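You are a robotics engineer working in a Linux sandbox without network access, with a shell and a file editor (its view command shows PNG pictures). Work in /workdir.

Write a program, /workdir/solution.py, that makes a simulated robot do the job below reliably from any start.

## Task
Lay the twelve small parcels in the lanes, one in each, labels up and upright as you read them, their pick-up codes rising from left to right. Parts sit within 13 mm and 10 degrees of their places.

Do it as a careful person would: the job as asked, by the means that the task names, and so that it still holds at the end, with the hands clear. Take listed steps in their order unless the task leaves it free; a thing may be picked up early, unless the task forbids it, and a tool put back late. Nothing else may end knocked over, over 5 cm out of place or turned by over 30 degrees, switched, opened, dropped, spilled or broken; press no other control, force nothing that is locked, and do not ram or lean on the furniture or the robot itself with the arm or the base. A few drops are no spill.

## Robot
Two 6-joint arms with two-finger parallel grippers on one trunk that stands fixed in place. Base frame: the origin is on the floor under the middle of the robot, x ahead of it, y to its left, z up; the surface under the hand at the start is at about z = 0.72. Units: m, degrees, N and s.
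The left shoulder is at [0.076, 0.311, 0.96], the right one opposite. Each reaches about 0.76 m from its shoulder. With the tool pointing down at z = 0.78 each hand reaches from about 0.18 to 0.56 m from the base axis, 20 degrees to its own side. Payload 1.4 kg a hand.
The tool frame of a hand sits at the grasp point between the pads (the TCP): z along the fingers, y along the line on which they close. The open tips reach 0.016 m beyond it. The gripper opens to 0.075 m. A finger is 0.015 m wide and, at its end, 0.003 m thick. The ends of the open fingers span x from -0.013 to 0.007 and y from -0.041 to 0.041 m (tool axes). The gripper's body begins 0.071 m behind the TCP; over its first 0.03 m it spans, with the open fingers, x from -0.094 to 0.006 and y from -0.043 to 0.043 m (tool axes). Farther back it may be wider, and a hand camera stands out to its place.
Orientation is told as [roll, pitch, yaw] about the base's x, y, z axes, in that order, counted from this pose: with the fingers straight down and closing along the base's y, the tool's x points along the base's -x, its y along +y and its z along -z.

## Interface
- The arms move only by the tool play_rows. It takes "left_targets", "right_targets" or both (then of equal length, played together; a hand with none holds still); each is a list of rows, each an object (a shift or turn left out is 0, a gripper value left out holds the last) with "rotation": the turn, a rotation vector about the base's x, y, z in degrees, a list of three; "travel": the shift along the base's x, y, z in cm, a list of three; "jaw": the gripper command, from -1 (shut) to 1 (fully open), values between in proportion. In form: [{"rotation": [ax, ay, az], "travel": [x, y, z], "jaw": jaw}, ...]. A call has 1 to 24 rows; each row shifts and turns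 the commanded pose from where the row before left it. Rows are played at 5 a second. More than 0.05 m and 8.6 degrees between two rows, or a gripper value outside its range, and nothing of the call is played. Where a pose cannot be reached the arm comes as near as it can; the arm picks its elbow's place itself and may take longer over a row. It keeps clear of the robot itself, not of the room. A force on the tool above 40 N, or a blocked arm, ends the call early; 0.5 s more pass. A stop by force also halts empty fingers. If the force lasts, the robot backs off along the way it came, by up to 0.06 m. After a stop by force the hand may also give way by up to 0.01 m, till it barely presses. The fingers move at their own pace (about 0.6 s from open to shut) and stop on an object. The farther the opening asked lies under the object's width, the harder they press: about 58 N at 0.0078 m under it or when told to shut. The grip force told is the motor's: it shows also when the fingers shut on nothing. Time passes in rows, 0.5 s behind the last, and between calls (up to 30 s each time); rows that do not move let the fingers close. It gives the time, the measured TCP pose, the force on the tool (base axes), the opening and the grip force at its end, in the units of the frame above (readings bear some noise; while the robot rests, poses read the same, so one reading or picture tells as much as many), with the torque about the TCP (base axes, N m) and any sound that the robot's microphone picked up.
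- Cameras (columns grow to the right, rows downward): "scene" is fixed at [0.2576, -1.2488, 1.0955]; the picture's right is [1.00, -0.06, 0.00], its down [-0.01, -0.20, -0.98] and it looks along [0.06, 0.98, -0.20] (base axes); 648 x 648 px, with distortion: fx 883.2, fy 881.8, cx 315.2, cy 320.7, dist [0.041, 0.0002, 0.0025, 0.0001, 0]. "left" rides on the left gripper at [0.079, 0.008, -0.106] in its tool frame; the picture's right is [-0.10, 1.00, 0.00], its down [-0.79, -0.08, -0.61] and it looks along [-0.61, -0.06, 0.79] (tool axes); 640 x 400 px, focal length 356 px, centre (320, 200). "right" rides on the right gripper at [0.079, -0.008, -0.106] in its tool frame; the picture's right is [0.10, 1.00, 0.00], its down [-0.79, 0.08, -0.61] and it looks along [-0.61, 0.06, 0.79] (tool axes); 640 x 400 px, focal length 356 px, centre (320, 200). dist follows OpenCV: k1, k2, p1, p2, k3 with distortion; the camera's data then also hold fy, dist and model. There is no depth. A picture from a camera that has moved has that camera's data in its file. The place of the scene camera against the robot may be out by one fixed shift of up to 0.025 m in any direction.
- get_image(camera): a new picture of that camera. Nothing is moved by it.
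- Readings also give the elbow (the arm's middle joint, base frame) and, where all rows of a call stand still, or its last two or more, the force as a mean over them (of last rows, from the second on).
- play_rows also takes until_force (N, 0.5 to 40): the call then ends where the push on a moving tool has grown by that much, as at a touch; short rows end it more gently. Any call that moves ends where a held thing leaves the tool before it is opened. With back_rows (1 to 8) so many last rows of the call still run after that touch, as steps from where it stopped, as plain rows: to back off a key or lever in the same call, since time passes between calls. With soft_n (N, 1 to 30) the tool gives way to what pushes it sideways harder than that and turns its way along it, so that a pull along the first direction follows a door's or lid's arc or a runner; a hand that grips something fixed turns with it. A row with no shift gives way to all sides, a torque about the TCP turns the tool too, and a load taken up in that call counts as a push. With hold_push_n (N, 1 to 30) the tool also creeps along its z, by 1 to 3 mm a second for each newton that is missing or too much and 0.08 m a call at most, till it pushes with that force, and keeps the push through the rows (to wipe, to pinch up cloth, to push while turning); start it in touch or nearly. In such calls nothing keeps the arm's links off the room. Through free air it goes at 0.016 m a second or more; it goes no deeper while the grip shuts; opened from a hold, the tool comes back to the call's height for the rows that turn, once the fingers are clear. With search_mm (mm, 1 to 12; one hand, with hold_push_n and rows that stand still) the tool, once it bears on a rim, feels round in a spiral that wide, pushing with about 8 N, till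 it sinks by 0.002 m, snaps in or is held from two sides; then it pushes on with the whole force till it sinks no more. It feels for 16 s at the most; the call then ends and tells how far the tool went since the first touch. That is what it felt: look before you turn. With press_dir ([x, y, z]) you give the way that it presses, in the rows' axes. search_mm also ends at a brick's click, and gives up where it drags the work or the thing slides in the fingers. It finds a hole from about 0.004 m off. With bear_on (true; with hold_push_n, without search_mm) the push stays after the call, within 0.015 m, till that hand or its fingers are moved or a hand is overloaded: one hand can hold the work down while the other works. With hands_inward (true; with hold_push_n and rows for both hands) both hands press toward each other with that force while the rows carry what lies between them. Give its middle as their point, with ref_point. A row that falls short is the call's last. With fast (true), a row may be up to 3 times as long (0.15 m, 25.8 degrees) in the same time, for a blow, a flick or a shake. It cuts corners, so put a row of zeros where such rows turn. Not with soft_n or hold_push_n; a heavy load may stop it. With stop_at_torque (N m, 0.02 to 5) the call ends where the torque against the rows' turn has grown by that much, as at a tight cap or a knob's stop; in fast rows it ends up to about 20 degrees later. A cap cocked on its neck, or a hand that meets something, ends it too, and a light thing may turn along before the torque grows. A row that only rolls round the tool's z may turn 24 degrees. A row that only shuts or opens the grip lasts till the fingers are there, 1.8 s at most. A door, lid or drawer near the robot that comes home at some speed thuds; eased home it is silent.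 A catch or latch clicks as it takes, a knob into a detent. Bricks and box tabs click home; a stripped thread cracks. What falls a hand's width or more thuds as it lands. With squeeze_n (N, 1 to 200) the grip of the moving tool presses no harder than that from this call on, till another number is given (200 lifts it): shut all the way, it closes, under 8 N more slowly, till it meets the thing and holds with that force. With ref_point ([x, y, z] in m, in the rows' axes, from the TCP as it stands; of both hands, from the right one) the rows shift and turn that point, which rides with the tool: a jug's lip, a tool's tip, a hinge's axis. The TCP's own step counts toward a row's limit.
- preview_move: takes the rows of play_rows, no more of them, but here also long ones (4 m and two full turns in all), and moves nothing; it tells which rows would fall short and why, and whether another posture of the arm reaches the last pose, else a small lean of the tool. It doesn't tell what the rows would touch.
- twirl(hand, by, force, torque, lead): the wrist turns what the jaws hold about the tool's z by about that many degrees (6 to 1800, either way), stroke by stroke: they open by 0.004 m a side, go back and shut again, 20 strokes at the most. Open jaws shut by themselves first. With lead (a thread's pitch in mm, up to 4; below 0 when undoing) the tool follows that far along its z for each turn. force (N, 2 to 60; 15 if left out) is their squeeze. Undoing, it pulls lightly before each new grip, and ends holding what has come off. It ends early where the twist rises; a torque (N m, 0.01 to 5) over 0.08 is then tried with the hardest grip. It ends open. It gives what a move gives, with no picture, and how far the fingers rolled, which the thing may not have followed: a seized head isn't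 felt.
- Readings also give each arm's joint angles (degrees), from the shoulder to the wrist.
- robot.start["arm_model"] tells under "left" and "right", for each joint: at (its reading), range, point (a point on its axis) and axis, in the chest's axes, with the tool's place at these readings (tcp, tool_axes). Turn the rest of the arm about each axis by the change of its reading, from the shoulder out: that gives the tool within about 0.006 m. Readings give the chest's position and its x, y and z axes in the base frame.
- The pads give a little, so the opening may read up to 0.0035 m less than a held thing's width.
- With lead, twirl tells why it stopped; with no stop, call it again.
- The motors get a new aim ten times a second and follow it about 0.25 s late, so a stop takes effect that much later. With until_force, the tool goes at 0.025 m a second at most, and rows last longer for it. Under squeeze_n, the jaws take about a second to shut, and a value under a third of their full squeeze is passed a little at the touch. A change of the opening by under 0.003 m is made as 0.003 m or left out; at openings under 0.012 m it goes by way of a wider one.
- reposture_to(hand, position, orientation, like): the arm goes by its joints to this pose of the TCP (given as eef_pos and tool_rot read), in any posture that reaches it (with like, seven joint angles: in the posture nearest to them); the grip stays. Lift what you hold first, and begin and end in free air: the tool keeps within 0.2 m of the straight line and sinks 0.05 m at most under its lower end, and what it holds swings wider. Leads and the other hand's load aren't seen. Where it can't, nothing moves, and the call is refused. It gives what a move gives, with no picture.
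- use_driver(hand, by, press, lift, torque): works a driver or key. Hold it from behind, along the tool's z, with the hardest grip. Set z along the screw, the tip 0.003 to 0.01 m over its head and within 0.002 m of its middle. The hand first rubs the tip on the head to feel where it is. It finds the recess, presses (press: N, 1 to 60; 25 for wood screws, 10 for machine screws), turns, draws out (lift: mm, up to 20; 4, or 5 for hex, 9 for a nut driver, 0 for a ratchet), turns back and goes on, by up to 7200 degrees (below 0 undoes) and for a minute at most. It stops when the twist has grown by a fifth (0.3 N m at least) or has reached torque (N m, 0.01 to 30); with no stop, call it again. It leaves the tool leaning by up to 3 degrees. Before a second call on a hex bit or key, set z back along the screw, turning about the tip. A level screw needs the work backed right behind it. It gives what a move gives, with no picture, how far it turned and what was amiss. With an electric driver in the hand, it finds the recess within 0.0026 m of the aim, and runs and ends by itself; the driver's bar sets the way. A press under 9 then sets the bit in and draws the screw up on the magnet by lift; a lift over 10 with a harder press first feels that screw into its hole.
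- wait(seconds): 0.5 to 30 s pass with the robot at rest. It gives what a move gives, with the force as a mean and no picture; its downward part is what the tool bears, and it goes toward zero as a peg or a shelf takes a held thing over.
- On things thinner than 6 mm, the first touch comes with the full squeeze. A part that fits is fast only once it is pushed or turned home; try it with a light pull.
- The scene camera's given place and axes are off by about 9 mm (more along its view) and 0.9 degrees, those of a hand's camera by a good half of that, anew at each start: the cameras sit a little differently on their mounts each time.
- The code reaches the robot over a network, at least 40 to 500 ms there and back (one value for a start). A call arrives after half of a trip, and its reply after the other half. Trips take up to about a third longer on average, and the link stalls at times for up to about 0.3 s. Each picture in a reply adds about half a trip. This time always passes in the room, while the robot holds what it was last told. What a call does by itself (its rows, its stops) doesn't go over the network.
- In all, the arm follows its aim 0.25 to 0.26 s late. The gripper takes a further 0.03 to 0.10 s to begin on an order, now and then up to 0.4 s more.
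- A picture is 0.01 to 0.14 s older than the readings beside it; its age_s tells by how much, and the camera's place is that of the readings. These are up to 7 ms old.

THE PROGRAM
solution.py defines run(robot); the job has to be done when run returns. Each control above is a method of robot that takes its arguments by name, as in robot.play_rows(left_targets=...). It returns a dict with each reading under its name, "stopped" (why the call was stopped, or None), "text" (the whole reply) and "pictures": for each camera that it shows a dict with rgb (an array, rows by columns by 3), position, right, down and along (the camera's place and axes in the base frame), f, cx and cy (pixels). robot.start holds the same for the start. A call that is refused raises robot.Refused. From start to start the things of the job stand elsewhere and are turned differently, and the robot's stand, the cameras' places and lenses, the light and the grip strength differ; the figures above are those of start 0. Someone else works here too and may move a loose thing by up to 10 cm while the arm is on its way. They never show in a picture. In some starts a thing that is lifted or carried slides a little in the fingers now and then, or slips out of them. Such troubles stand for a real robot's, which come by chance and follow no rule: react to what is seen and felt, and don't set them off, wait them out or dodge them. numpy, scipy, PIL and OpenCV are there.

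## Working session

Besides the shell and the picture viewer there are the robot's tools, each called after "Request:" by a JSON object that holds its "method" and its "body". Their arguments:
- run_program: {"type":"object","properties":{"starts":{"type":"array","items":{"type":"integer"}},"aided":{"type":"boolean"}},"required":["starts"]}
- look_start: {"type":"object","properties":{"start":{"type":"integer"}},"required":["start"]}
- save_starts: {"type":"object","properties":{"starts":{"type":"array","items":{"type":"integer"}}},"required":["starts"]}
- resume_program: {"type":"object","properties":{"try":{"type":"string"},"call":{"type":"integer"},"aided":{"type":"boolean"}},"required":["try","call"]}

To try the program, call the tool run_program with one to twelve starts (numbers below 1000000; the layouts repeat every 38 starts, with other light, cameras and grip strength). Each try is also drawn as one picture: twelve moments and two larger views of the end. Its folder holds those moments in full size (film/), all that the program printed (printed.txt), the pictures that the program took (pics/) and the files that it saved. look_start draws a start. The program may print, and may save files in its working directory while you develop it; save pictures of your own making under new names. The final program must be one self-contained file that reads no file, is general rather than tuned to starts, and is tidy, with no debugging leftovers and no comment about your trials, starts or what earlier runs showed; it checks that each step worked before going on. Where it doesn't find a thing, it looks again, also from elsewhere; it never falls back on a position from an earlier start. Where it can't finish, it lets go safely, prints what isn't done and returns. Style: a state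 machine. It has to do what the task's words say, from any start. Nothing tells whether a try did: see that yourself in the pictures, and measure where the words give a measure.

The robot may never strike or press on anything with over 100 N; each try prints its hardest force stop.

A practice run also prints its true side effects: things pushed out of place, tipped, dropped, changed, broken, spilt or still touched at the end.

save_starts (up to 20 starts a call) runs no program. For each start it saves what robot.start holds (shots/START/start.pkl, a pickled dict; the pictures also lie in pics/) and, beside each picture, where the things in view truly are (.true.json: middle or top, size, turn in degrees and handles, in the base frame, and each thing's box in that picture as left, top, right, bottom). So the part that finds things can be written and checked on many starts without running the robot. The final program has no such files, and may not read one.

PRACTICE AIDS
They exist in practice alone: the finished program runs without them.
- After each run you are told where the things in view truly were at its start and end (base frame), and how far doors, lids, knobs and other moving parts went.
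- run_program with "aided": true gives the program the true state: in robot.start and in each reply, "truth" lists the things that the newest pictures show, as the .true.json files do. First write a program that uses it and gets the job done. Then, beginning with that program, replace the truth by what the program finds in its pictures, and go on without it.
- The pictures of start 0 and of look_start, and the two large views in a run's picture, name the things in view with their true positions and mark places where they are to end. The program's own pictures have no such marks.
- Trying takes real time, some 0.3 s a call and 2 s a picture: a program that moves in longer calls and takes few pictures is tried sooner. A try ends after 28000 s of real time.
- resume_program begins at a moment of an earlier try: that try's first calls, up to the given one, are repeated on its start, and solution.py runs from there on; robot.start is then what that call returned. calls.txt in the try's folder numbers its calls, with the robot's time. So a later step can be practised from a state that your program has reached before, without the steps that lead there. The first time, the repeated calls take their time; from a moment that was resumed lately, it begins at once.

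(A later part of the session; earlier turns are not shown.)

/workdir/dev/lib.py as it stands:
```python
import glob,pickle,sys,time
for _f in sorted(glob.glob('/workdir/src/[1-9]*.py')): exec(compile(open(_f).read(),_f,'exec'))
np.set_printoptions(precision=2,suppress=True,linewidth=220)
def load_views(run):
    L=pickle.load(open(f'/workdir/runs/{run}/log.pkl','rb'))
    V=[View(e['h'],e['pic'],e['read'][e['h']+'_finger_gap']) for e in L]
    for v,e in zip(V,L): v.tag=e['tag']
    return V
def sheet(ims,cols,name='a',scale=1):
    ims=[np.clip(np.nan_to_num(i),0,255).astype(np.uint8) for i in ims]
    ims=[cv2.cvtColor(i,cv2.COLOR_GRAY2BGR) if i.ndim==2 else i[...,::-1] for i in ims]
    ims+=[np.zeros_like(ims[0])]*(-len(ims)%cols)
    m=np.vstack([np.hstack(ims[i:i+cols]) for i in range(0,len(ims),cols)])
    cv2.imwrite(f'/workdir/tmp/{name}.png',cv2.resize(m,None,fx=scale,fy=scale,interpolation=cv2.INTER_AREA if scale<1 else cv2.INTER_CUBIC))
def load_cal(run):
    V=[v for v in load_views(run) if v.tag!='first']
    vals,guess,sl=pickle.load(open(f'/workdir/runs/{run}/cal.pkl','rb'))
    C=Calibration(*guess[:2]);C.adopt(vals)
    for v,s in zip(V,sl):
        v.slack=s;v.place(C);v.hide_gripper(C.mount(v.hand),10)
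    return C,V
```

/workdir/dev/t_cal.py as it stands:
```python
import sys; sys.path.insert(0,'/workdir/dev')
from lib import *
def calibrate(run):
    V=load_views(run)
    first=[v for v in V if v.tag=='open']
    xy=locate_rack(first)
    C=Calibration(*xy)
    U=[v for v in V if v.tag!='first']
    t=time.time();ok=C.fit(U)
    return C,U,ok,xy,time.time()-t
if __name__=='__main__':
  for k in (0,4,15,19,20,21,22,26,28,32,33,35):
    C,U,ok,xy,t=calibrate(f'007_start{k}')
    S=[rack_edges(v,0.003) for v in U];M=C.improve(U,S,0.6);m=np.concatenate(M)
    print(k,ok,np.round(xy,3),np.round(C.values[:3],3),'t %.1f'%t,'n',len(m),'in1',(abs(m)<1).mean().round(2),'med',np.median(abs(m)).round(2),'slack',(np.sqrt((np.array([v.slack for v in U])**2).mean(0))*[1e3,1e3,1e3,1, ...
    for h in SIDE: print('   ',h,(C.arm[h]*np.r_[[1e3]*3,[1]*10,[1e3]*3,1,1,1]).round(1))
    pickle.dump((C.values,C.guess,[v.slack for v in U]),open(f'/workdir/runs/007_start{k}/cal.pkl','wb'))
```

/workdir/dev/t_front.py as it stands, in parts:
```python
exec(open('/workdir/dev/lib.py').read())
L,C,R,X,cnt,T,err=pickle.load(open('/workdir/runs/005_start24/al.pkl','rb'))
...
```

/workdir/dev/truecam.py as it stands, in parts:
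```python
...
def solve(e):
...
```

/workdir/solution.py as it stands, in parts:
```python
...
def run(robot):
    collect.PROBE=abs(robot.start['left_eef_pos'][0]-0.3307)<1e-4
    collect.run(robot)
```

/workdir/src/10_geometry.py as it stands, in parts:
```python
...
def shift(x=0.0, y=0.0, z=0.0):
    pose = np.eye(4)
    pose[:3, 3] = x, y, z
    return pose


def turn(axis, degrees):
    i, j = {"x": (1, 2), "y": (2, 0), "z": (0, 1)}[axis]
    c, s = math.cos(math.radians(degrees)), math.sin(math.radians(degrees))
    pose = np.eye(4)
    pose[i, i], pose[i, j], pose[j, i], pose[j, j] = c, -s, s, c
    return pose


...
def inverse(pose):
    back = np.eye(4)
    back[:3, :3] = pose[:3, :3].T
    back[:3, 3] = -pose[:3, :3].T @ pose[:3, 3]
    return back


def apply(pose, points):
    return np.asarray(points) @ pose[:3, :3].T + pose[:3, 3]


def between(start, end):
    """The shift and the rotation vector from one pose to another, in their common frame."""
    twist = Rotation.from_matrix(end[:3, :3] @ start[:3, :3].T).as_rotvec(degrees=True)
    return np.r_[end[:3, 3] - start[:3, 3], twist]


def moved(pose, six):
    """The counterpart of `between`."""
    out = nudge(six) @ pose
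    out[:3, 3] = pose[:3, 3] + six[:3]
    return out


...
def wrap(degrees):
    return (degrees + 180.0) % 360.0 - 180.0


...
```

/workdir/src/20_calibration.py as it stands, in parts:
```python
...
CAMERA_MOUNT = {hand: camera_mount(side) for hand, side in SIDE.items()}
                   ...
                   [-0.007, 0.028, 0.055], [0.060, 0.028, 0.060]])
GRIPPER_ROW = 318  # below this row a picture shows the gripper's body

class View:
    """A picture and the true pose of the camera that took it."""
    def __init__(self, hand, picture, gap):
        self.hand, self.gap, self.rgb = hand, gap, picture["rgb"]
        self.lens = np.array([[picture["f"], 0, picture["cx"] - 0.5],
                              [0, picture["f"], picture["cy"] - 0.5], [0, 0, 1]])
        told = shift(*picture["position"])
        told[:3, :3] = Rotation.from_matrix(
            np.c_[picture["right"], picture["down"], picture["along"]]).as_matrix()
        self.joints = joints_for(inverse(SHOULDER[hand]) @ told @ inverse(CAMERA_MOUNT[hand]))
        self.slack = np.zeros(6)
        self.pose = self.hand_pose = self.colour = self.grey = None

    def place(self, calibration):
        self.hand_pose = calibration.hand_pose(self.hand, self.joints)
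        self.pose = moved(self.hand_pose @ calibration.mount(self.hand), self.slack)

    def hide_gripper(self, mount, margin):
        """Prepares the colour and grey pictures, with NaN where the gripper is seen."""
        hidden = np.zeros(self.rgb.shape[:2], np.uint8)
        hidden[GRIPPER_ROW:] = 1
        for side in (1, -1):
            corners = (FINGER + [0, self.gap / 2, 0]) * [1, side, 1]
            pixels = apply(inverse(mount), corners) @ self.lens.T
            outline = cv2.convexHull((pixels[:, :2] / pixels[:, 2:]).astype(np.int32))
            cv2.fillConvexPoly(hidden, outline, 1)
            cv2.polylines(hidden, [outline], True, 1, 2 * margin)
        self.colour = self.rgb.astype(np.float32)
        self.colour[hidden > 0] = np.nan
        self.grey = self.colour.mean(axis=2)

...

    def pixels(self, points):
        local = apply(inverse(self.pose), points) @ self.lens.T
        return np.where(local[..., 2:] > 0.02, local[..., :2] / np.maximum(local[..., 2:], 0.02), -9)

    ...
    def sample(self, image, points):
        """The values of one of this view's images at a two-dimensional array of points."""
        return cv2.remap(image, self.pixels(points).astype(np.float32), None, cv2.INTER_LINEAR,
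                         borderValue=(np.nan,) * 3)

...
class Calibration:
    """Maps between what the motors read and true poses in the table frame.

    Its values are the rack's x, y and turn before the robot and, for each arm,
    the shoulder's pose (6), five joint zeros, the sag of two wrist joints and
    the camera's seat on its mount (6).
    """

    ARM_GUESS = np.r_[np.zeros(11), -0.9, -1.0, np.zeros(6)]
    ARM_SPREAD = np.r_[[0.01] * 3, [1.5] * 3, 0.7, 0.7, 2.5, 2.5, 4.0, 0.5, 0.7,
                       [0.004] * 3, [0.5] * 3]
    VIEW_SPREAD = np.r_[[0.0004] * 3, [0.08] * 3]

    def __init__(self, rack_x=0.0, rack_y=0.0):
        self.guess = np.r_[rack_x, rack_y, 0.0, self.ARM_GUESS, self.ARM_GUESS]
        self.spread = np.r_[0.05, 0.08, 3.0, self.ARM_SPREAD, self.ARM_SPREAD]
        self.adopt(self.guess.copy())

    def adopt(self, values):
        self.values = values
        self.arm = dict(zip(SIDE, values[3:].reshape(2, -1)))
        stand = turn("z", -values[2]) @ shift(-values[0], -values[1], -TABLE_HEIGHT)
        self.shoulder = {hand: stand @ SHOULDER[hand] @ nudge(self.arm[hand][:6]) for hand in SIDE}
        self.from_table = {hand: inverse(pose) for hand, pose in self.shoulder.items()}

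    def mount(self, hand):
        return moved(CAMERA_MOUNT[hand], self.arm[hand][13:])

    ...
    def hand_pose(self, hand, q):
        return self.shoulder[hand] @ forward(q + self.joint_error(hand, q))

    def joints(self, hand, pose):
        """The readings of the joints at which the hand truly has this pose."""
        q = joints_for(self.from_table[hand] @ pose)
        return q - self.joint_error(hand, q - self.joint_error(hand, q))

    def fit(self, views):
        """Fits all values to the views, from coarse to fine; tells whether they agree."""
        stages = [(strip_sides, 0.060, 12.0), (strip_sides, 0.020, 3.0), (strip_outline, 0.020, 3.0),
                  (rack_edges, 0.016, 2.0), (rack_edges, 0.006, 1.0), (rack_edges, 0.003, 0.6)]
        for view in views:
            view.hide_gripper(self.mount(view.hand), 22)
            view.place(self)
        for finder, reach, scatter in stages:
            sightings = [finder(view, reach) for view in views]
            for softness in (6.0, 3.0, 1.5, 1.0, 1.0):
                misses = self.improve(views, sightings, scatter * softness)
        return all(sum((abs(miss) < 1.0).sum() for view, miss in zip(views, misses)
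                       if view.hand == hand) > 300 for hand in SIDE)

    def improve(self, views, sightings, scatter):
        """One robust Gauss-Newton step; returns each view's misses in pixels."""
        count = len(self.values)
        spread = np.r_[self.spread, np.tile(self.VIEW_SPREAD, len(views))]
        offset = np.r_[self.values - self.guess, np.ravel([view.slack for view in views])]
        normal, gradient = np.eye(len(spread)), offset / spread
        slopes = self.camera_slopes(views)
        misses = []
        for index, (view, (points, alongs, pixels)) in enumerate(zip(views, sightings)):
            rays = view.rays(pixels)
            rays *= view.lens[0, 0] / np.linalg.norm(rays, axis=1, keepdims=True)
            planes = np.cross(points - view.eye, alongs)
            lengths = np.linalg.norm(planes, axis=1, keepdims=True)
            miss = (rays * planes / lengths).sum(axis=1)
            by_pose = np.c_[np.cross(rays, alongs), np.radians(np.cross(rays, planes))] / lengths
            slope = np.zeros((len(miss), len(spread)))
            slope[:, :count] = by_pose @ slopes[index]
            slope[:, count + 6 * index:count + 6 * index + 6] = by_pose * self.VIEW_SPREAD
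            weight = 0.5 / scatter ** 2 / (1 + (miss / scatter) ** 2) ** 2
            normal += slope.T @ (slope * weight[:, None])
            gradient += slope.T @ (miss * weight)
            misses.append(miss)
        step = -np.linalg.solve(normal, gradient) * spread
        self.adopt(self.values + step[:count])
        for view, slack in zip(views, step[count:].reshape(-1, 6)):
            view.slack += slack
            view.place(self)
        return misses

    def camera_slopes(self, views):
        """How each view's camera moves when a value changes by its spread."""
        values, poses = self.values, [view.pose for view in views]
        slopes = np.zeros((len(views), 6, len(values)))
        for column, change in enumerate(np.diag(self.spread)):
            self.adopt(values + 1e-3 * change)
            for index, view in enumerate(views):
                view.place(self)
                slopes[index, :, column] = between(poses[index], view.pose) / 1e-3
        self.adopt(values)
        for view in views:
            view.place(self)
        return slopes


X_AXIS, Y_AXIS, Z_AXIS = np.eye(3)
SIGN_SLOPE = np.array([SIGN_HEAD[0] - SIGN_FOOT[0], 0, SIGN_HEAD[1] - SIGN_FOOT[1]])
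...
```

View /workdir/tmp/a.png

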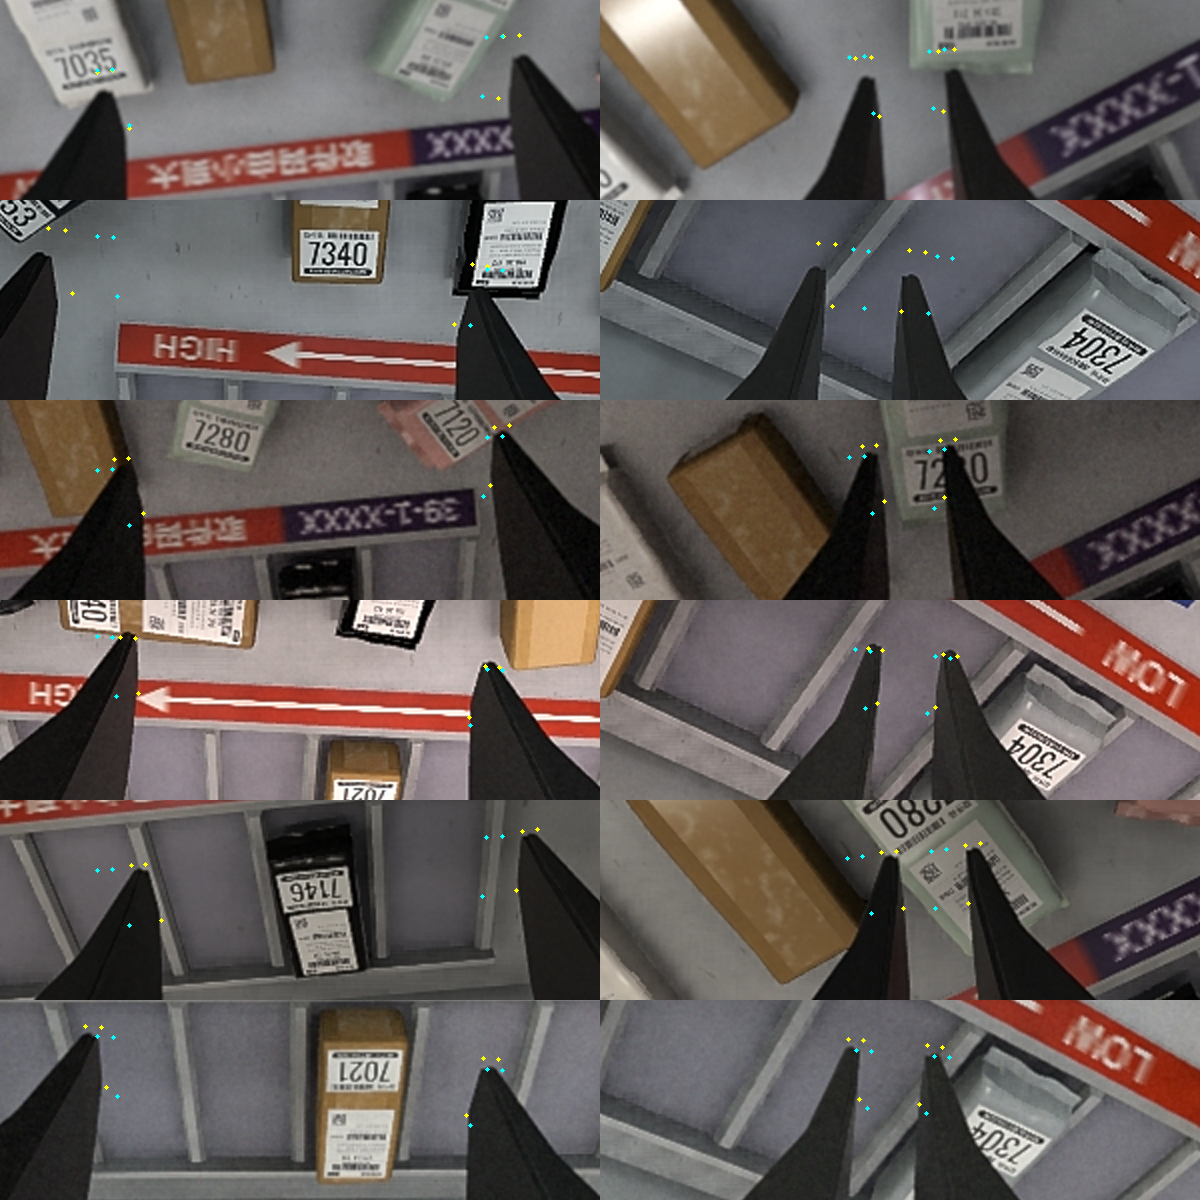

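View /workdir/tmp/b.png

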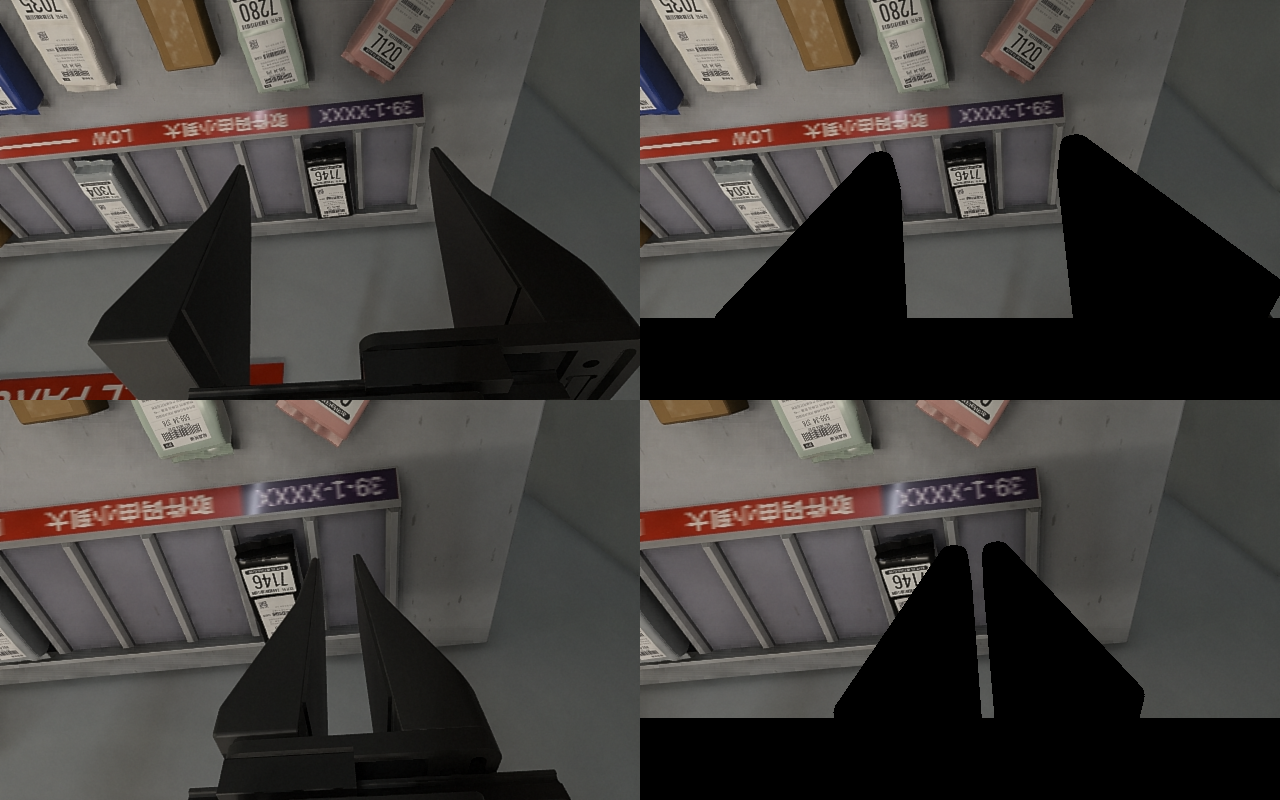

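```bash
cd /workdir; cat > dev/t_tip2.py <<'E'
import sys; sys.path.insert(0,'/workdir/dev')
from lib import *
def tips(views):
    g=np.max([v.rgb.mean(2) for v in views],axis=0).astype(np.float32)
    return g
ims=[];rows=[]
for k in (0,4,15,19,20,21,22,26,28,32,33,35):
    C,V=load_cal(f'007_start{k}')
    S=pickle.load(open(f'shots/{k}/start.pkl','rb'))
    for h in SIDE:
        W=[v for v in V if v.hand==h]
        op=[W[0],View(h,S['pictures'][h],.075)]
        for grp in (op,W[1:]):
            g=tips(grp);v=grp[0]
            for side in (1,-1):
                p=apply(inverse(C.mount(h)),[-.005,side*(v.gap/2+.0015),-.016])@v.lens.T;p=p[:2]/p[2]
                c=cv2.getRectSubPix(g,(41,51),tuple(p+[0,5]));c=cv2.resize(c,None,fx=3,fy=3,interpolation=cv2.INTER_CUBIC)
                cv2.circle(c,(61,61),2,255,-1);ims.append(c)
        print(k,h,[round(v.gap,4) for v in W])
sheet(ims,12)
E
python dev/t_tip2.py | head -8
```

```text
0 left [0.075, 0.0133, 0.0133, 0.0133, 0.0133, 0.0133, 0.0133, 0.0133, 0.0133, 0.0133, 0.0133]
0 right [0.075, 0.0133, 0.0133, 0.0133, 0.0133, 0.0133, 0.0133, 0.0133, 0.0133, 0.0133, 0.0133]
4 left [0.0749, 0.0137, 0.0137, 0.0137, 0.0137, 0.0137, 0.0137, 0.0137, 0.0137, 0.0137]
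4 right [0.0749, 0.0125, 0.0125, 0.0125, 0.0125, 0.0125, 0.0125, 0.0125, 0.0125, 0.0125]
15 left [0.0749, 0.0129, 0.0129, 0.0129, 0.0129, 0.0129, 0.0129, 0.0129, 0.0129, 0.0129, 0.0129]
15 right [0.0749, 0.0137, 0.0137, 0.0137, 0.0137, 0.0137, 0.0137, 0.0137, 0.0137, 0.0137, 0.0137]
19 left [0.075, 0.0126, 0.0126, 0.0126, 0.0126, 0.0126, 0.0126, 0.0126, 0.0126, 0.0126, 0.0126]
19 right [0.075, 0.0126, 0.0126, 0.0126, 0.0126, 0.0126, 0.0126, 0.0126, 0.0126, 0.0126, 0.0126]
```

View /workdir/tmp/a.png

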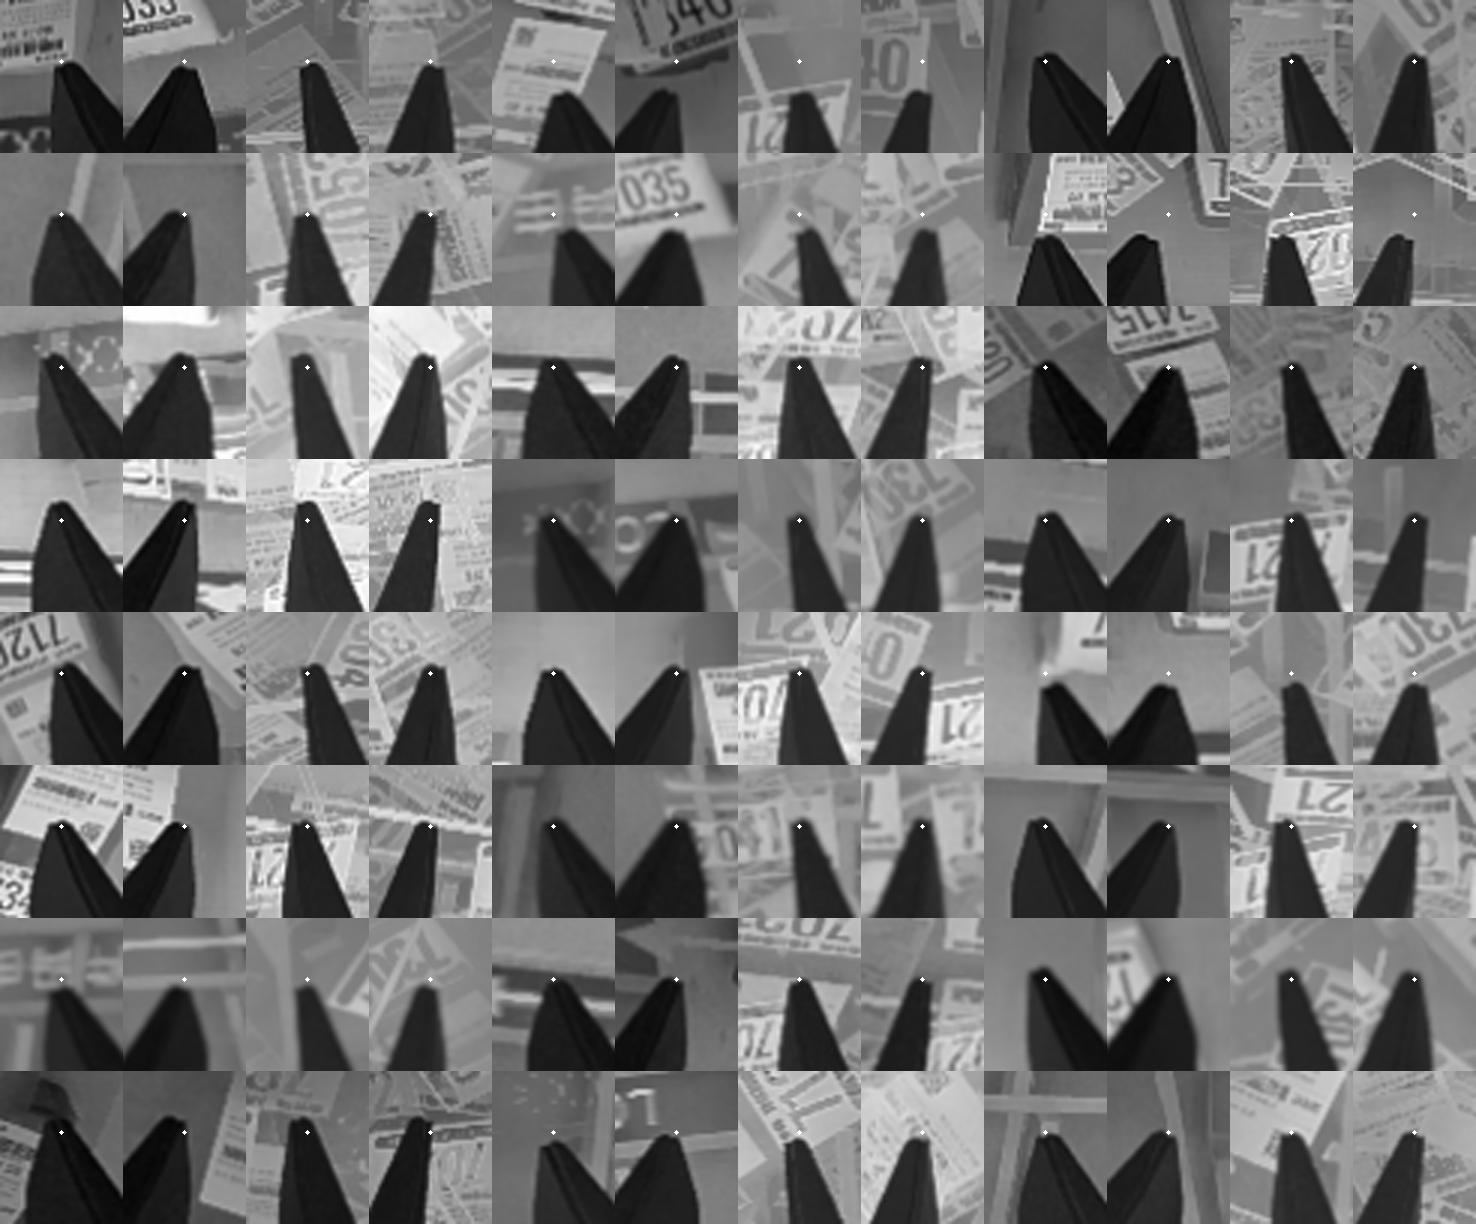

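```bash
cd /workdir; python - <<'E'
s=open('src/20_calibration.py').read()
s=s.replace('''GRIPPER_ROW = 318 ''','''FINGERTIP = np.array([-0.005, 0.0015, -0.016])
GRIPPER_ROW = 318 ''')
s=s.replace('''        for view in views:
            view.hide_gripper(self.mount(view.hand), 22)
            view.place(self)
        for finder''','''        tips = fingertips(views)
        for view in views:
            view.hide_gripper(self.mount(view.hand), 22)
            view.place(self)
        for finder''')
s=s.replace("self.improve(views, sightings, scatter * softness)","self.improve(views, sightings, tips, scatter * softness)")
s=s.replace("def improve(self, views, sightings, scatter):","def improve(self, views, sightings, tips, scatter):")
s=s.replace('''        step = -np.linalg.solve(normal, gradient) * spread
''','''        miss = self.tip_misses(tips)
        slope = self.slopes(lambda: self.tip_misses(tips) - miss)
        weight = 1 / (1 + (miss / scatter / 3) ** 2) ** 2
        normal[:count, :count] += slope.T @ (slope * weight[:, None])
        gradient[:count] += slope.T @ (miss * weight)
        step = -np.linalg.solve(normal, gradient) * spread
''')
a=s.index("    def camera_slopes");b=s.index("X_AXIS, Y_AXIS")
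s=s[:a]+'''    def slopes(self, change):
        """How a result changes when each value changes by its spread; values on the last axis."""
        values, columns = self.values, []
        for step in 1e-3 * np.diag(self.spread):
            self.adopt(values + step)
            columns.append(np.array(change()) / 1e-3)
        self.adopt(values)
        return np.stack(columns, axis=-1)

    def tip_misses(self, tips):
        return np.ravel([view.project(self.mount(view.hand), point) - pixel
                         for view, point, pixel in tips])


def fingertips(views):
    """Finds the fingertips, which stay dark while the scene changes: (view, point, pixel) each."""
    tips = []
    for hand, wide in itertools.product(SIDE, (False, True)):
        alike = [view for view in views if view.hand == hand and (view.gap > 0.07) == wide]
        if len(alike) < 2:
            continue
        brightest = np.max([view.rgb.mean(axis=2) for view in alike], axis=0).astype(np.float32)
        for side in (1, -1):
            point = (FINGERTIP + [0, alike[0].gap / 2, 0]) * [1, side, 1]
            middle = alike[0].project(CAMERA_MOUNT[hand], point)
            pixel = dark_tip(cv2.getRectSubPix(brightest, (121, 101), tuple(middle)),
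                             pad_side=-side, other=alike[0].gap * 2450)
            if pixel is not None:
                tips.append((alike[0], point, middle + pixel - [60, 50]))
    return tips


'''+s[b:]
open('src/20_calibration.py','w').write(s)
E
```

```text
(no output)
```

```bash
cd /workdir; python - <<'E'
s=open('src/20_calibration.py').read()
a=s.index("def fingertips");b=s.index("X_AXIS, Y_AXIS")
s=s[:a]+'''def fingertips(views):
    """Finds the fingertips, which stay dark while the scene changes: (view, point, pixel) each."""
    tips = []
    for hand, wide in itertools.product(SIDE, (False, True)):
        alike = [view for view in views if view.hand == hand and (view.gap > 0.07) == wide]
        if len(alike) < 2:
            continue
        brightest = np.max([view.rgb[:220].mean(axis=2) for view in alike], axis=0)
        _, blobs = cv2.connectedComponents((brightest < 0.5 * np.median(brightest)).astype(np.uint8))
        pixels = []
        for blob in np.flatnonzero(np.bincount(blobs[-1])[1:] > 15) + 1:
            rows, columns = np.nonzero(blobs == blob)
            pixels.append((columns[rows < rows[0] + 3].mean(), rows[0] - 0.5))
        if len(pixels) == 2:
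            tips += [(alike[0], (FINGERTIP + [0, alike[0].gap / 2, 0]) * [1, side, 1], pixel)
                     for side, pixel in zip((-1, 1), sorted(pixels))]
    return tips


'''+s[b:]
s=s.replace('''        slopes = self.camera_slopes(views)
''','''        slopes = self.slopes(lambda: [between(view.pose, self.camera_pose(view)) for view in views])
''')
s=s.replace('''        self.hand_pose = calibration.hand_pose(self.hand, self.joints)
        self.pose = moved(self.hand_pose @ calibration.mount(self.hand), self.slack)
''','''        self.pose = calibration.camera_pose(self)
''')
s=s.replace("self.pose = self.hand_pose = self.colour","self.pose = self.colour")
s=s.replace('''    def joints(self, hand, pose):''','''    def camera_pose(self, view):
        return moved(self.hand_pose(view.hand, view.joints) @ self.mount(view.hand), view.slack)

    def joints(self, hand, pose):''')
s=s.replace('''            pixels = apply(inverse(mount), corners) @ self.lens.T
            outline = cv2.convexHull((pixels[:, :2] / pixels[:, 2:]).astype(np.int32))
''','''            outline = cv2.convexHull(self.pixels(corners, mount).astype(np.int32))
''')
s=s.replace('''    def pixels(self, points):
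        local = apply(inverse(self.pose), points) @ self.lens.T
''','''    def pixels(self, points, pose=None):
        """Where points are seen; with `pose`, points of the frame in which the camera has it."""
        local = apply(inverse(self.pose if pose is None else pose), points) @ self.lens.T
''')
s=s.replace("view.project(self.mount(view.hand), point)","view.pixels(point, self.mount(view.hand))")
s=s.replace("ARM_GUESS = np.r_[np.zeros(11), -0.9, -1.0, np.zeros(6)]","ARM_GUESS = np.r_[np.zeros(4), -0.5, 0.0, 1.1, -0.5, np.zeros(3), -1.2, -0.8, np.zeros(6)]")
open('src/20_calibration.py','w').write(s)
s=open('dev/t_cal.py').read()
s=s.replace("U=[v for v in V if v.tag!='first']","U=[v for v in V if v.tag!='first']+start_views(run)").replace("C.improve(U,S,0.6)","C.improve(U,S,fingertips(U),0.6)").replace("    for h in SIDE: print","    print('    tips',C.tip_misses(fingertips(U)).round(1))\n    for h in SIDE: print")
open('dev/t_cal.py','w').write(s)
s=open('dev/lib.py').read()
s=s.replace("if v.tag!='first']","if v.tag!='first']+start_views(run)")+'''
def start_views(run):
    S=pickle.load(open(f'/workdir/shots/{run.split("start")[1]}/start.pkl','rb'))
    return [View(h,S['pictures'][h],S[h+'_finger_gap']) for h in SIDE]
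'''
open('dev/lib.py','w').write(s)
E
python dev/t_cal.py
```

```text
0 True [0.58 0.04] [ 0.57  0.04 -0.76] t 4.2 n 1530 in1 0.97 med 0.15 slack [0.2  0.14 0.16 0.03 0.04 0.06]
    tips [ 0.3 -0.3 -0.6  0.3  0.2 -0.3 -0.3 -0.6  0.2  0.7 -0.2  0.1]
    left [-11.2  -2.4   1.8  -0.2  -1.   -1.1   1.6  -0.8  -2.5   2.3   1.4  -1.2  -0.8   2.3  -0.2  -5.1  -0.2  -0.3   0.1]
    right [ 11.8   2.4  -2.2   0.   -1.   -1.4   1.8  -0.7   5.3   1.5   1.8  -1.4  -0.7   4.1  -0.7 -11.8   0.2   0.1   0.1]
4 True [ 0.44 -0.05] [ 0.49 -0.05  0.3 ] t 4.0 n 1684 in1 0.96 med 0.12 slack [0.21 0.15 0.11 0.02 0.05 0.07]
    tips [ 0.1 -0.2 -0.1  0.2  0.8  0.3 -1.   0.4  0.7  0.1 -0.4  0.3  1.2  0.4 -0.9 -0.2]
    left [-1.   2.7  2.1 -0.3 -0.3 -0.1  0.2 -0.1 -3.8  0.9  0.1 -1.6 -0.7  1.6 -6.8  1.7  0.   0.3 -0.2]
    right [-0.8 -2.7  3.5 -0.6 -0.5 -0.1  0.7  0.  -4.8  0.9 -4.9 -1.5 -0.6  2.9  1.9 -1.8  0.2 -0.2 -0. ]
15 True [0.59 0.04] [0.56 0.05 0.05] t 4.2 n 1671 in1 0.97 med 0.18 slack [0.16 0.16 0.14 0.03 0.04 0.05]
    tips [ 0.3  0.7 -0.3  0.   0.5 -0.4 -0.5 -0.2  0.9  0.3  0.3  0.   2.3  0.2 -1.  -0.3]
    left [-0.9  0.6  2.5 -0.3 -0.7 -0.9  1.4 -0.5  1.5  3.5  1.8 -1.5 -0.9  4.  -3.1 -9.5  0.2  0.3 -0. ]
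    right [  1.8  -0.8   0.3   0.2  -1.2   0.5   1.8  -0.3   1.3  -1.2  -2.2  -1.2  -0.7   4.7   7.4 -14.2   0.1  -0.6  -0.1]
19 True [0.51 0.06] [ 0.53  0.05 -0.07] t 4.3 n 1818 in1 0.98 med 0.12 slack [0.19 0.16 0.13 0.03 0.05 0.06]
    tips [ 0.5 -0.1 -0.2  0.6  0.3  0.2 -0.1  0.1  0.4  0.4 -0.4 -0.3  0.9  0.8 -0.5  0.1]
    left [ 0.2  0.2  2.3 -0.1 -0.8 -0.3  1.1 -0.6 -0.5  0.5 -2.7 -1.4 -0.9 -0.4  2.9  1.4 -0.1  0.1 -0.1]
    right [-0.8 -0.1  2.5  0.2 -0.6  0.4  1.3 -0.5 -1.4 -1.3 -3.  -1.3 -0.7  5.6 -0.6  2.8  0.3 -0.1 -0. ]
20 True [ 0.55 -0.04] [ 0.58 -0.05 -0.01] t 5.4 n 1921 in1 0.97 med 0.14 slack [0.17 0.16 0.14 0.03 0.05 0.07]
    tips [ 0.3 -0.1 -0.3  0.4  0.2 -0.5 -0.4  1.5  0.5  0.4 -0.1  0.3  0.9  0.6 -0.7 -0.1]
    left [ 0.   2.4  3.2 -0.3 -0.9 -0.5  1.3 -0.5 -1.6  1.6  1.2 -1.5 -0.9  0.6 -2.   4.4 -0.   0.2 -0.3]
    right [-1.3 -2.2  4.4  0.2 -0.6  0.7  1.3 -0.8 -1.7 -1.8 -3.6 -1.5 -1.  -4.7 -2.7 10.8  0.2 -0.6 -0.2]
21 True [0.54 0.06] [ 0.52  0.04 -0.99] t 6.0 n 1756 in1 0.96 med 0.16 slack [0.16 0.17 0.11 0.03 0.04 0.05]
    tips [ 0.4 -0.5 -0.3  0.1 -0.   0.1  0.1  0.4  0.2  0.7 -0.4 -0.2  0.7 -0.2 -1.   0.6]
    left [-5.4 -1.2  2.3 -0.1 -1.1 -0.7  1.5 -0.5 -1.  -0.  -0.9 -1.4 -0.8 -2.   0.3  3.5  0.3  0.1 -0.2]
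    right [ 6.2  1.4  1.3  0.4 -0.3 -0.4  1.5 -0.5  4.1 -2.5 -0.  -1.3 -0.8 -6.1  1.8 -0.5  0.3 -0.3 -0.1]
22 True [0.64 0.  ] [ 0.62 -0.05 -0.49] t 5.7 n 1695 in1 0.96 med 0.12 slack [0.16 0.14 0.15 0.03 0.04 0.07]
    tips [ 0.3 -0.1 -1.1  0.6  0.5  0.7 -0.3  0.1  0.1 -0.1 -0.2 -0.3]
    left [-4.1  0.3 -0.1 -0.2 -0.8 -0.5  1.4 -0.7 -0.2  0.6 -3.2 -1.1 -0.5 -0.7 -1.5 -4.6  0.   0.4  0.1]
    right [ 5.2  0.6 -2.   0.2 -0.9 -0.3  1.8 -1.3  3.6 -0.9 -1.8 -1.7 -0.7 -0.2  0.9 -1.1 -0.1 -0.6  0. ]
26 True [0.59 0.11] [ 0.57  0.14 -0.84] t 6.0 n 1740 in1 0.97 med 0.14 slack [0.16 0.15 0.13 0.03 0.04 0.06]
    tips [-0.1 -0.  -0.1  0.2  0.8 -0.3 -1.3  0.3  0.4  0.2 -0.1  0.3  0.9  0.1 -0.9  0.1]
    left [ -3.4   2.    2.    0.1  -0.7  -0.5   1.3  -0.8  -0.5  -1.    2.9  -1.5  -0.8   3.8   2.9 -11.4   0.3   0.1   0.1]
    right [ 4.1 -2.5 -1.   0.4 -0.6 -0.3  1.4 -0.5  2.8 -0.8  2.5 -1.2 -0.8 -2.1 -0.6 -2.3  0.1  0.5 -0.2]
28 True [ 0.46 -0.06] [ 0.47 -0.05 -0.24] t 5.7 n 1851 in1 0.96 med 0.16 slack [0.23 0.14 0.14 0.03 0.06 0.05]
    tips [ 0.4 -0.1 -0.4 -0.6  0.2  0.5 -0.4  0.7  0.5  0.3  0.1 -0.3  0.7  0.5 -0.5  0.2]
    left [-4.7  3.4  1.3 -0.2 -1.3 -0.5  1.6 -0.6 -2.3  0.5  3.8 -1.3 -0.8  1.9 -0.6 -1.8  0.4  0.1  0.1]
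    right [ 4.1 -3.5  0.7 -0.  -0.1 -0.5  0.5 -0.5  0.5  1.3 -1.  -1.3 -0.8 -2.6  5.  -0.  -0.7  0.5 -0.1]
32 True [0.52 0.17] [ 0.53  0.14 -0.75] t 5.9 n 1728 in1 0.97 med 0.16 slack [0.14 0.12 0.12 0.03 0.03 0.05]
    tips [ 0.5 -0.4 -0.6  0.3  0.7 -0.2 -0.8  0.1  1.9  0.5 -1.3  0.1]
    left [-1.2  1.   2.3  0.3 -0.7  0.2  0.9 -0.3 -1.6 -2.7  0.4 -1.4 -0.9 -2.9 -2.4 -8.5 -0.4  0.1 -0.1]
    right [ 1.1 -0.6  2.4  0.2 -0.7 -0.2  1.6 -0.3  0.2 -1.7  0.  -1.2 -0.6 -1.8 -2.5 -2.5  0.1  0.4 -0. ]
33 True [0.65 0.08] [ 0.62  0.1  -0.38] t 5.7 n 1682 in1 0.95 med 0.17 slack [0.14 0.17 0.12 0.03 0.03 0.06]
    tips [ 0.7 -0.  -0.4  0.4  0.3 -0.5 -0.2  0.6  0.3  0.6 -1.9  0.   1.4  0.   0.5 12.4]
    left [-1.8 -2.   1.5  0.  -1.1 -0.2  1.4 -0.4  0.6 -0.1 -3.7 -1.5 -0.8  1.4  3.3  1.6 -0.2  0.4 -0.3]
    right [ 2.9  1.8 -5.8  0.4 -1.7 -0.3  2.2 -0.9  2.7 -0.5  2.1 -1.2 -0.5  2.1  1.8 -3.5 -0.2 -0.1 -0.3]
35 True [0.47 0.06] [0.46 0.05 0.12] t 6.1 n 1824 in1 0.98 med 0.12 slack [0.16 0.15 0.12 0.03 0.04 0.05]
    tips [ 0.4  0.  -0.1 -0.3  0.6  1.3 -0.5  0.1  0.2  0.1 -0.2 -0.3  1.4  0.3 -1.   0.2]
    left [ 1.6  3.   1.8 -0.2 -1.   0.1  1.1  0.4  1.9 -0.1 -1.5 -1.3 -0.9  4.6 -0.9 -7.1 -0.5  0.   0.1]
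    right [-1.1 -3.   0.2  0.1 -0.8  0.2  1.2 -0.   0.8  0.1 -4.4 -1.2 -0.7  4.   5.1 -4.2  0.3  0.   0.1]
```

```bash
cd /workdir; sed -i 's/\[0.004\] \* 3, \[0.5\] \* 3\]/0.004, 0.004, 0.006, [0.5] * 3]/; s/FINGERTIP = np.array(\[-0.005, 0.0015/FINGERTIP = np.array([-0.005, 0.0017/' src/20_calibration.py; python dev/t_cal.py | grep True; python - <<'E'
import json
d=json.load(open('/workdir/shots/28/pics/000_scene.true.json')) if 0 else None
import glob;print(glob.glob('/workdir/shots/28/*/*'))
f=glob.glob('/workdir/shots/28/*/*scene*.true.json')[0];d=json.load(open(f));print(json.dumps(d)[:3500])
E
```

```text
0 True [0.58 0.04] [ 0.57  0.04 -0.76] t 5.5 n 1531 in1 0.97 med 0.15 slack [0.2  0.13 0.15 0.03 0.04 0.06]
4 True [ 0.44 -0.05] [ 0.49 -0.05  0.3 ] t 5.1 n 1683 in1 0.96 med 0.12 slack [0.21 0.15 0.11 0.02 0.05 0.07]
15 True [0.59 0.04] [0.56 0.05 0.06] t 5.4 n 1671 in1 0.96 med 0.18 slack [0.16 0.16 0.14 0.03 0.04 0.05]
19 True [0.51 0.06] [ 0.53  0.05 -0.07] t 5.7 n 1819 in1 0.98 med 0.12 slack [0.19 0.16 0.13 0.03 0.05 0.06]
20 True [ 0.55 -0.04] [ 0.58 -0.05 -0.02] t 5.6 n 1921 in1 0.97 med 0.13 slack [0.18 0.16 0.14 0.03 0.05 0.07]
21 True [0.54 0.06] [ 0.52  0.04 -0.98] t 6.2 n 1765 in1 0.96 med 0.16 slack [0.16 0.17 0.11 0.03 0.04 0.05]
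22 True [0.64 0.  ] [ 0.62 -0.05 -0.5 ] t 5.8 n 1695 in1 0.96 med 0.12 slack [0.17 0.14 0.15 0.03 0.04 0.07]
26 True [0.59 0.11] [ 0.57  0.14 -0.84] t 5.7 n 1739 in1 0.97 med 0.13 slack [0.16 0.15 0.13 0.03 0.04 0.06]
28 True [ 0.46 -0.06] [ 0.47 -0.05 -0.24] t 5.9 n 1851 in1 0.96 med 0.15 slack [0.23 0.14 0.14 0.03 0.06 0.06]
32 True [0.52 0.17] [ 0.53  0.14 -0.75] t 5.9 n 1728 in1 0.97 med 0.16 slack [0.14 0.12 0.12 0.03 0.03 0.05]
33 True [0.65 0.08] [ 0.62  0.1  -0.39] t 5.5 n 1682 in1 0.96 med 0.17 slack [0.15 0.19 0.11 0.03 0.03 0.06]
35 True [0.47 0.06] [0.46 0.05 0.12] t 5.9 n 1824 in1 0.98 med 0.12 slack [0.17 0.15 0.12 0.03 0.04 0.05]
['/workdir/shots/28/pics/000_scene.png', '/workdir/shots/28/pics/000_left.json', '/workdir/shots/28/pics/000_left.png', '/workdir/shots/28/pics/000_scene.json', '/workdir/shots/28/pics/000_scene.true.json', '/workdir/shots/28/pics/000_right.true.json', '/workdir/shots/28/pics/000_right.png', '/workdir/shots/28/pics/000_left.true.json', '/workdir/shots/28/pics/000_right.json']
{"time_s": 0.0, "things": [{"name": "small parcel", "centre": [0.317, -0.234, 0.737], "size": [0.053, 0.122, 0.033], "yaw": -74.0, "tilt": 0, "foot_top_z": [0.72, 0.753], "box": [299, 371, 371, 402]}, {"name": "small parcel", "centre": [0.47, -0.23, 0.75], "size": [0.05, 0.116, 0.036], "yaw": -90.0, "tilt": 0, "foot_top_z": [0.732, 0.768], "box": [386, 363, 454, 392]}, {"name": "small parcel", "centre": [0.264, 0.063, 0.734], "size": [0.056, 0.124, 0.029], "yaw": 93.0, "tilt": 0, "foot_top_z": [0.72, 0.749], "box": [271, 309, 332, 332]}, {"name": "small parcel", "centre": [0.269, -0.5, 0.741], "size": [0.052, 0.119, 0.042], "yaw": -2.0, "tilt": 0, "foot_top_z": [0.72, 0.762], "box": [298, 443, 333, 501]}, {"name": "small parcel", "centre": [0.259, 0.144, 0.735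], "size": [0.052, 0.114, 0.03], "yaw": 83.0, "tilt": 180, "foot_top_z": [0.72, 0.75], "box": [271, 294, 324, 315]}, {"name": "small parcel", "centre": [0.283, 0.415, 0.738], "size": [0.055, 0.124, 0.036], "yaw": -116.0, "tilt": 0, "foot_top_z": [0.72, 0.756], "box": [278, 248, 317, 272]}, {"name": "small parcel", "centre": [0.47, 0.274, 0.747], "size": [0.052, 0.12, 0.031], "yaw": -90.0, "tilt": 0, "foot_top_z": [0.732, 0.763], "box": [360, 265, 413, 284]}, {"name": "small parcel", "centre": [0.268, -0.15, 0.741], "size": [0.05, 0.118, 0.042], "yaw": 88.0, "tilt": 180, "foot_top_z": [0.72, 0.762], "box": [275, 350, 338, 380]}, {"name": "small parcel", "centre": [0.271, 0.263, 0.739], "size": [0.056, 0.122, 0.039], "yaw": -115.0, "tilt": 0, "foot_top_z": [0.72, 0.759], "box": [274, 270, 319, 295]}, {"name": "small parcel", "centre": [0.47, -0.014, 0.746], "size": [0.052, 0.124, 0.029], "yaw": -90.0, "tilt": 0, "foot_top_z": [0.732, 0.761], "box": [371, 318, 434, 339]}, {"name": "small parcel", "centre": [0.273, -0.336, 0.737], "size": [0.052, 0.116, 0.034], "yaw": 100.0, "tilt": 0, "foot_top_z": [0.72, 0.754], "box": [277, 398, 350, 437]}, {"name": "small parcel", "centre": [0.286, -0.072, 0.739], "size": [0.054, 0.119, 0.038], "yaw": 96.0, "tilt": 0, "foot_top_z": [0.72, 0.758], "box": [283, 332, 346, 360]}]}
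```

```bash
cd /workdir; cat >> dev/lib.py <<'E'
import json
RACKS={24:(.47,0),7:(.57,.05),9:(.62,0),26:(.57,.15),28:(.47,-.05),35:(.47,.05)}
def truth(k):
    d=json.load(open(f'/workdir/shots/{k}/pics/000_scene.true.json'));X,Y=RACKS[k%38];out=[]
    for t in d['things']:
        c=t['centre'];out.append(dict(x=c[0]-X,y=c[1]-Y,top=t['foot_top_z'][1]-.72,yaw=wrap(t['yaw']+90),size=t['size'],down=t['tilt']>90))
    return out
def grid(w,h,step):
    a,b=np.meshgrid((np.arange(w)-(w-1)/2)*step,(np.arange(h)-(h-1)/2)*step)
    return np.dstack([-b,-a,0*a])
E
cat > dev/t_lab.py <<'E'
import sys; sys.path.insert(0,'/workdir/dev')
from lib import *
ims=[]
for k in (28,26):
  C,V=load_cal(f'007_start{k}')
  for t in sorted(truth(k),key=lambda t:t['size']):
    if t['down']: continue
    P=apply(shift(t['x'],t['y'],t['top'])@turn('z',t['yaw']),grid(150,320,.00045))
    S=np.array([v.sample(v.colour,P) for v in V]);m=np.nanmean(S,0)
    m[160,:]=(255,0,0);m[:,75]=(255,0,0)
    ims.append(m*1.3)
sheet(ims,10)
E
python dev/t_lab.py 2>/dev/null
```

```text
(no output)
```

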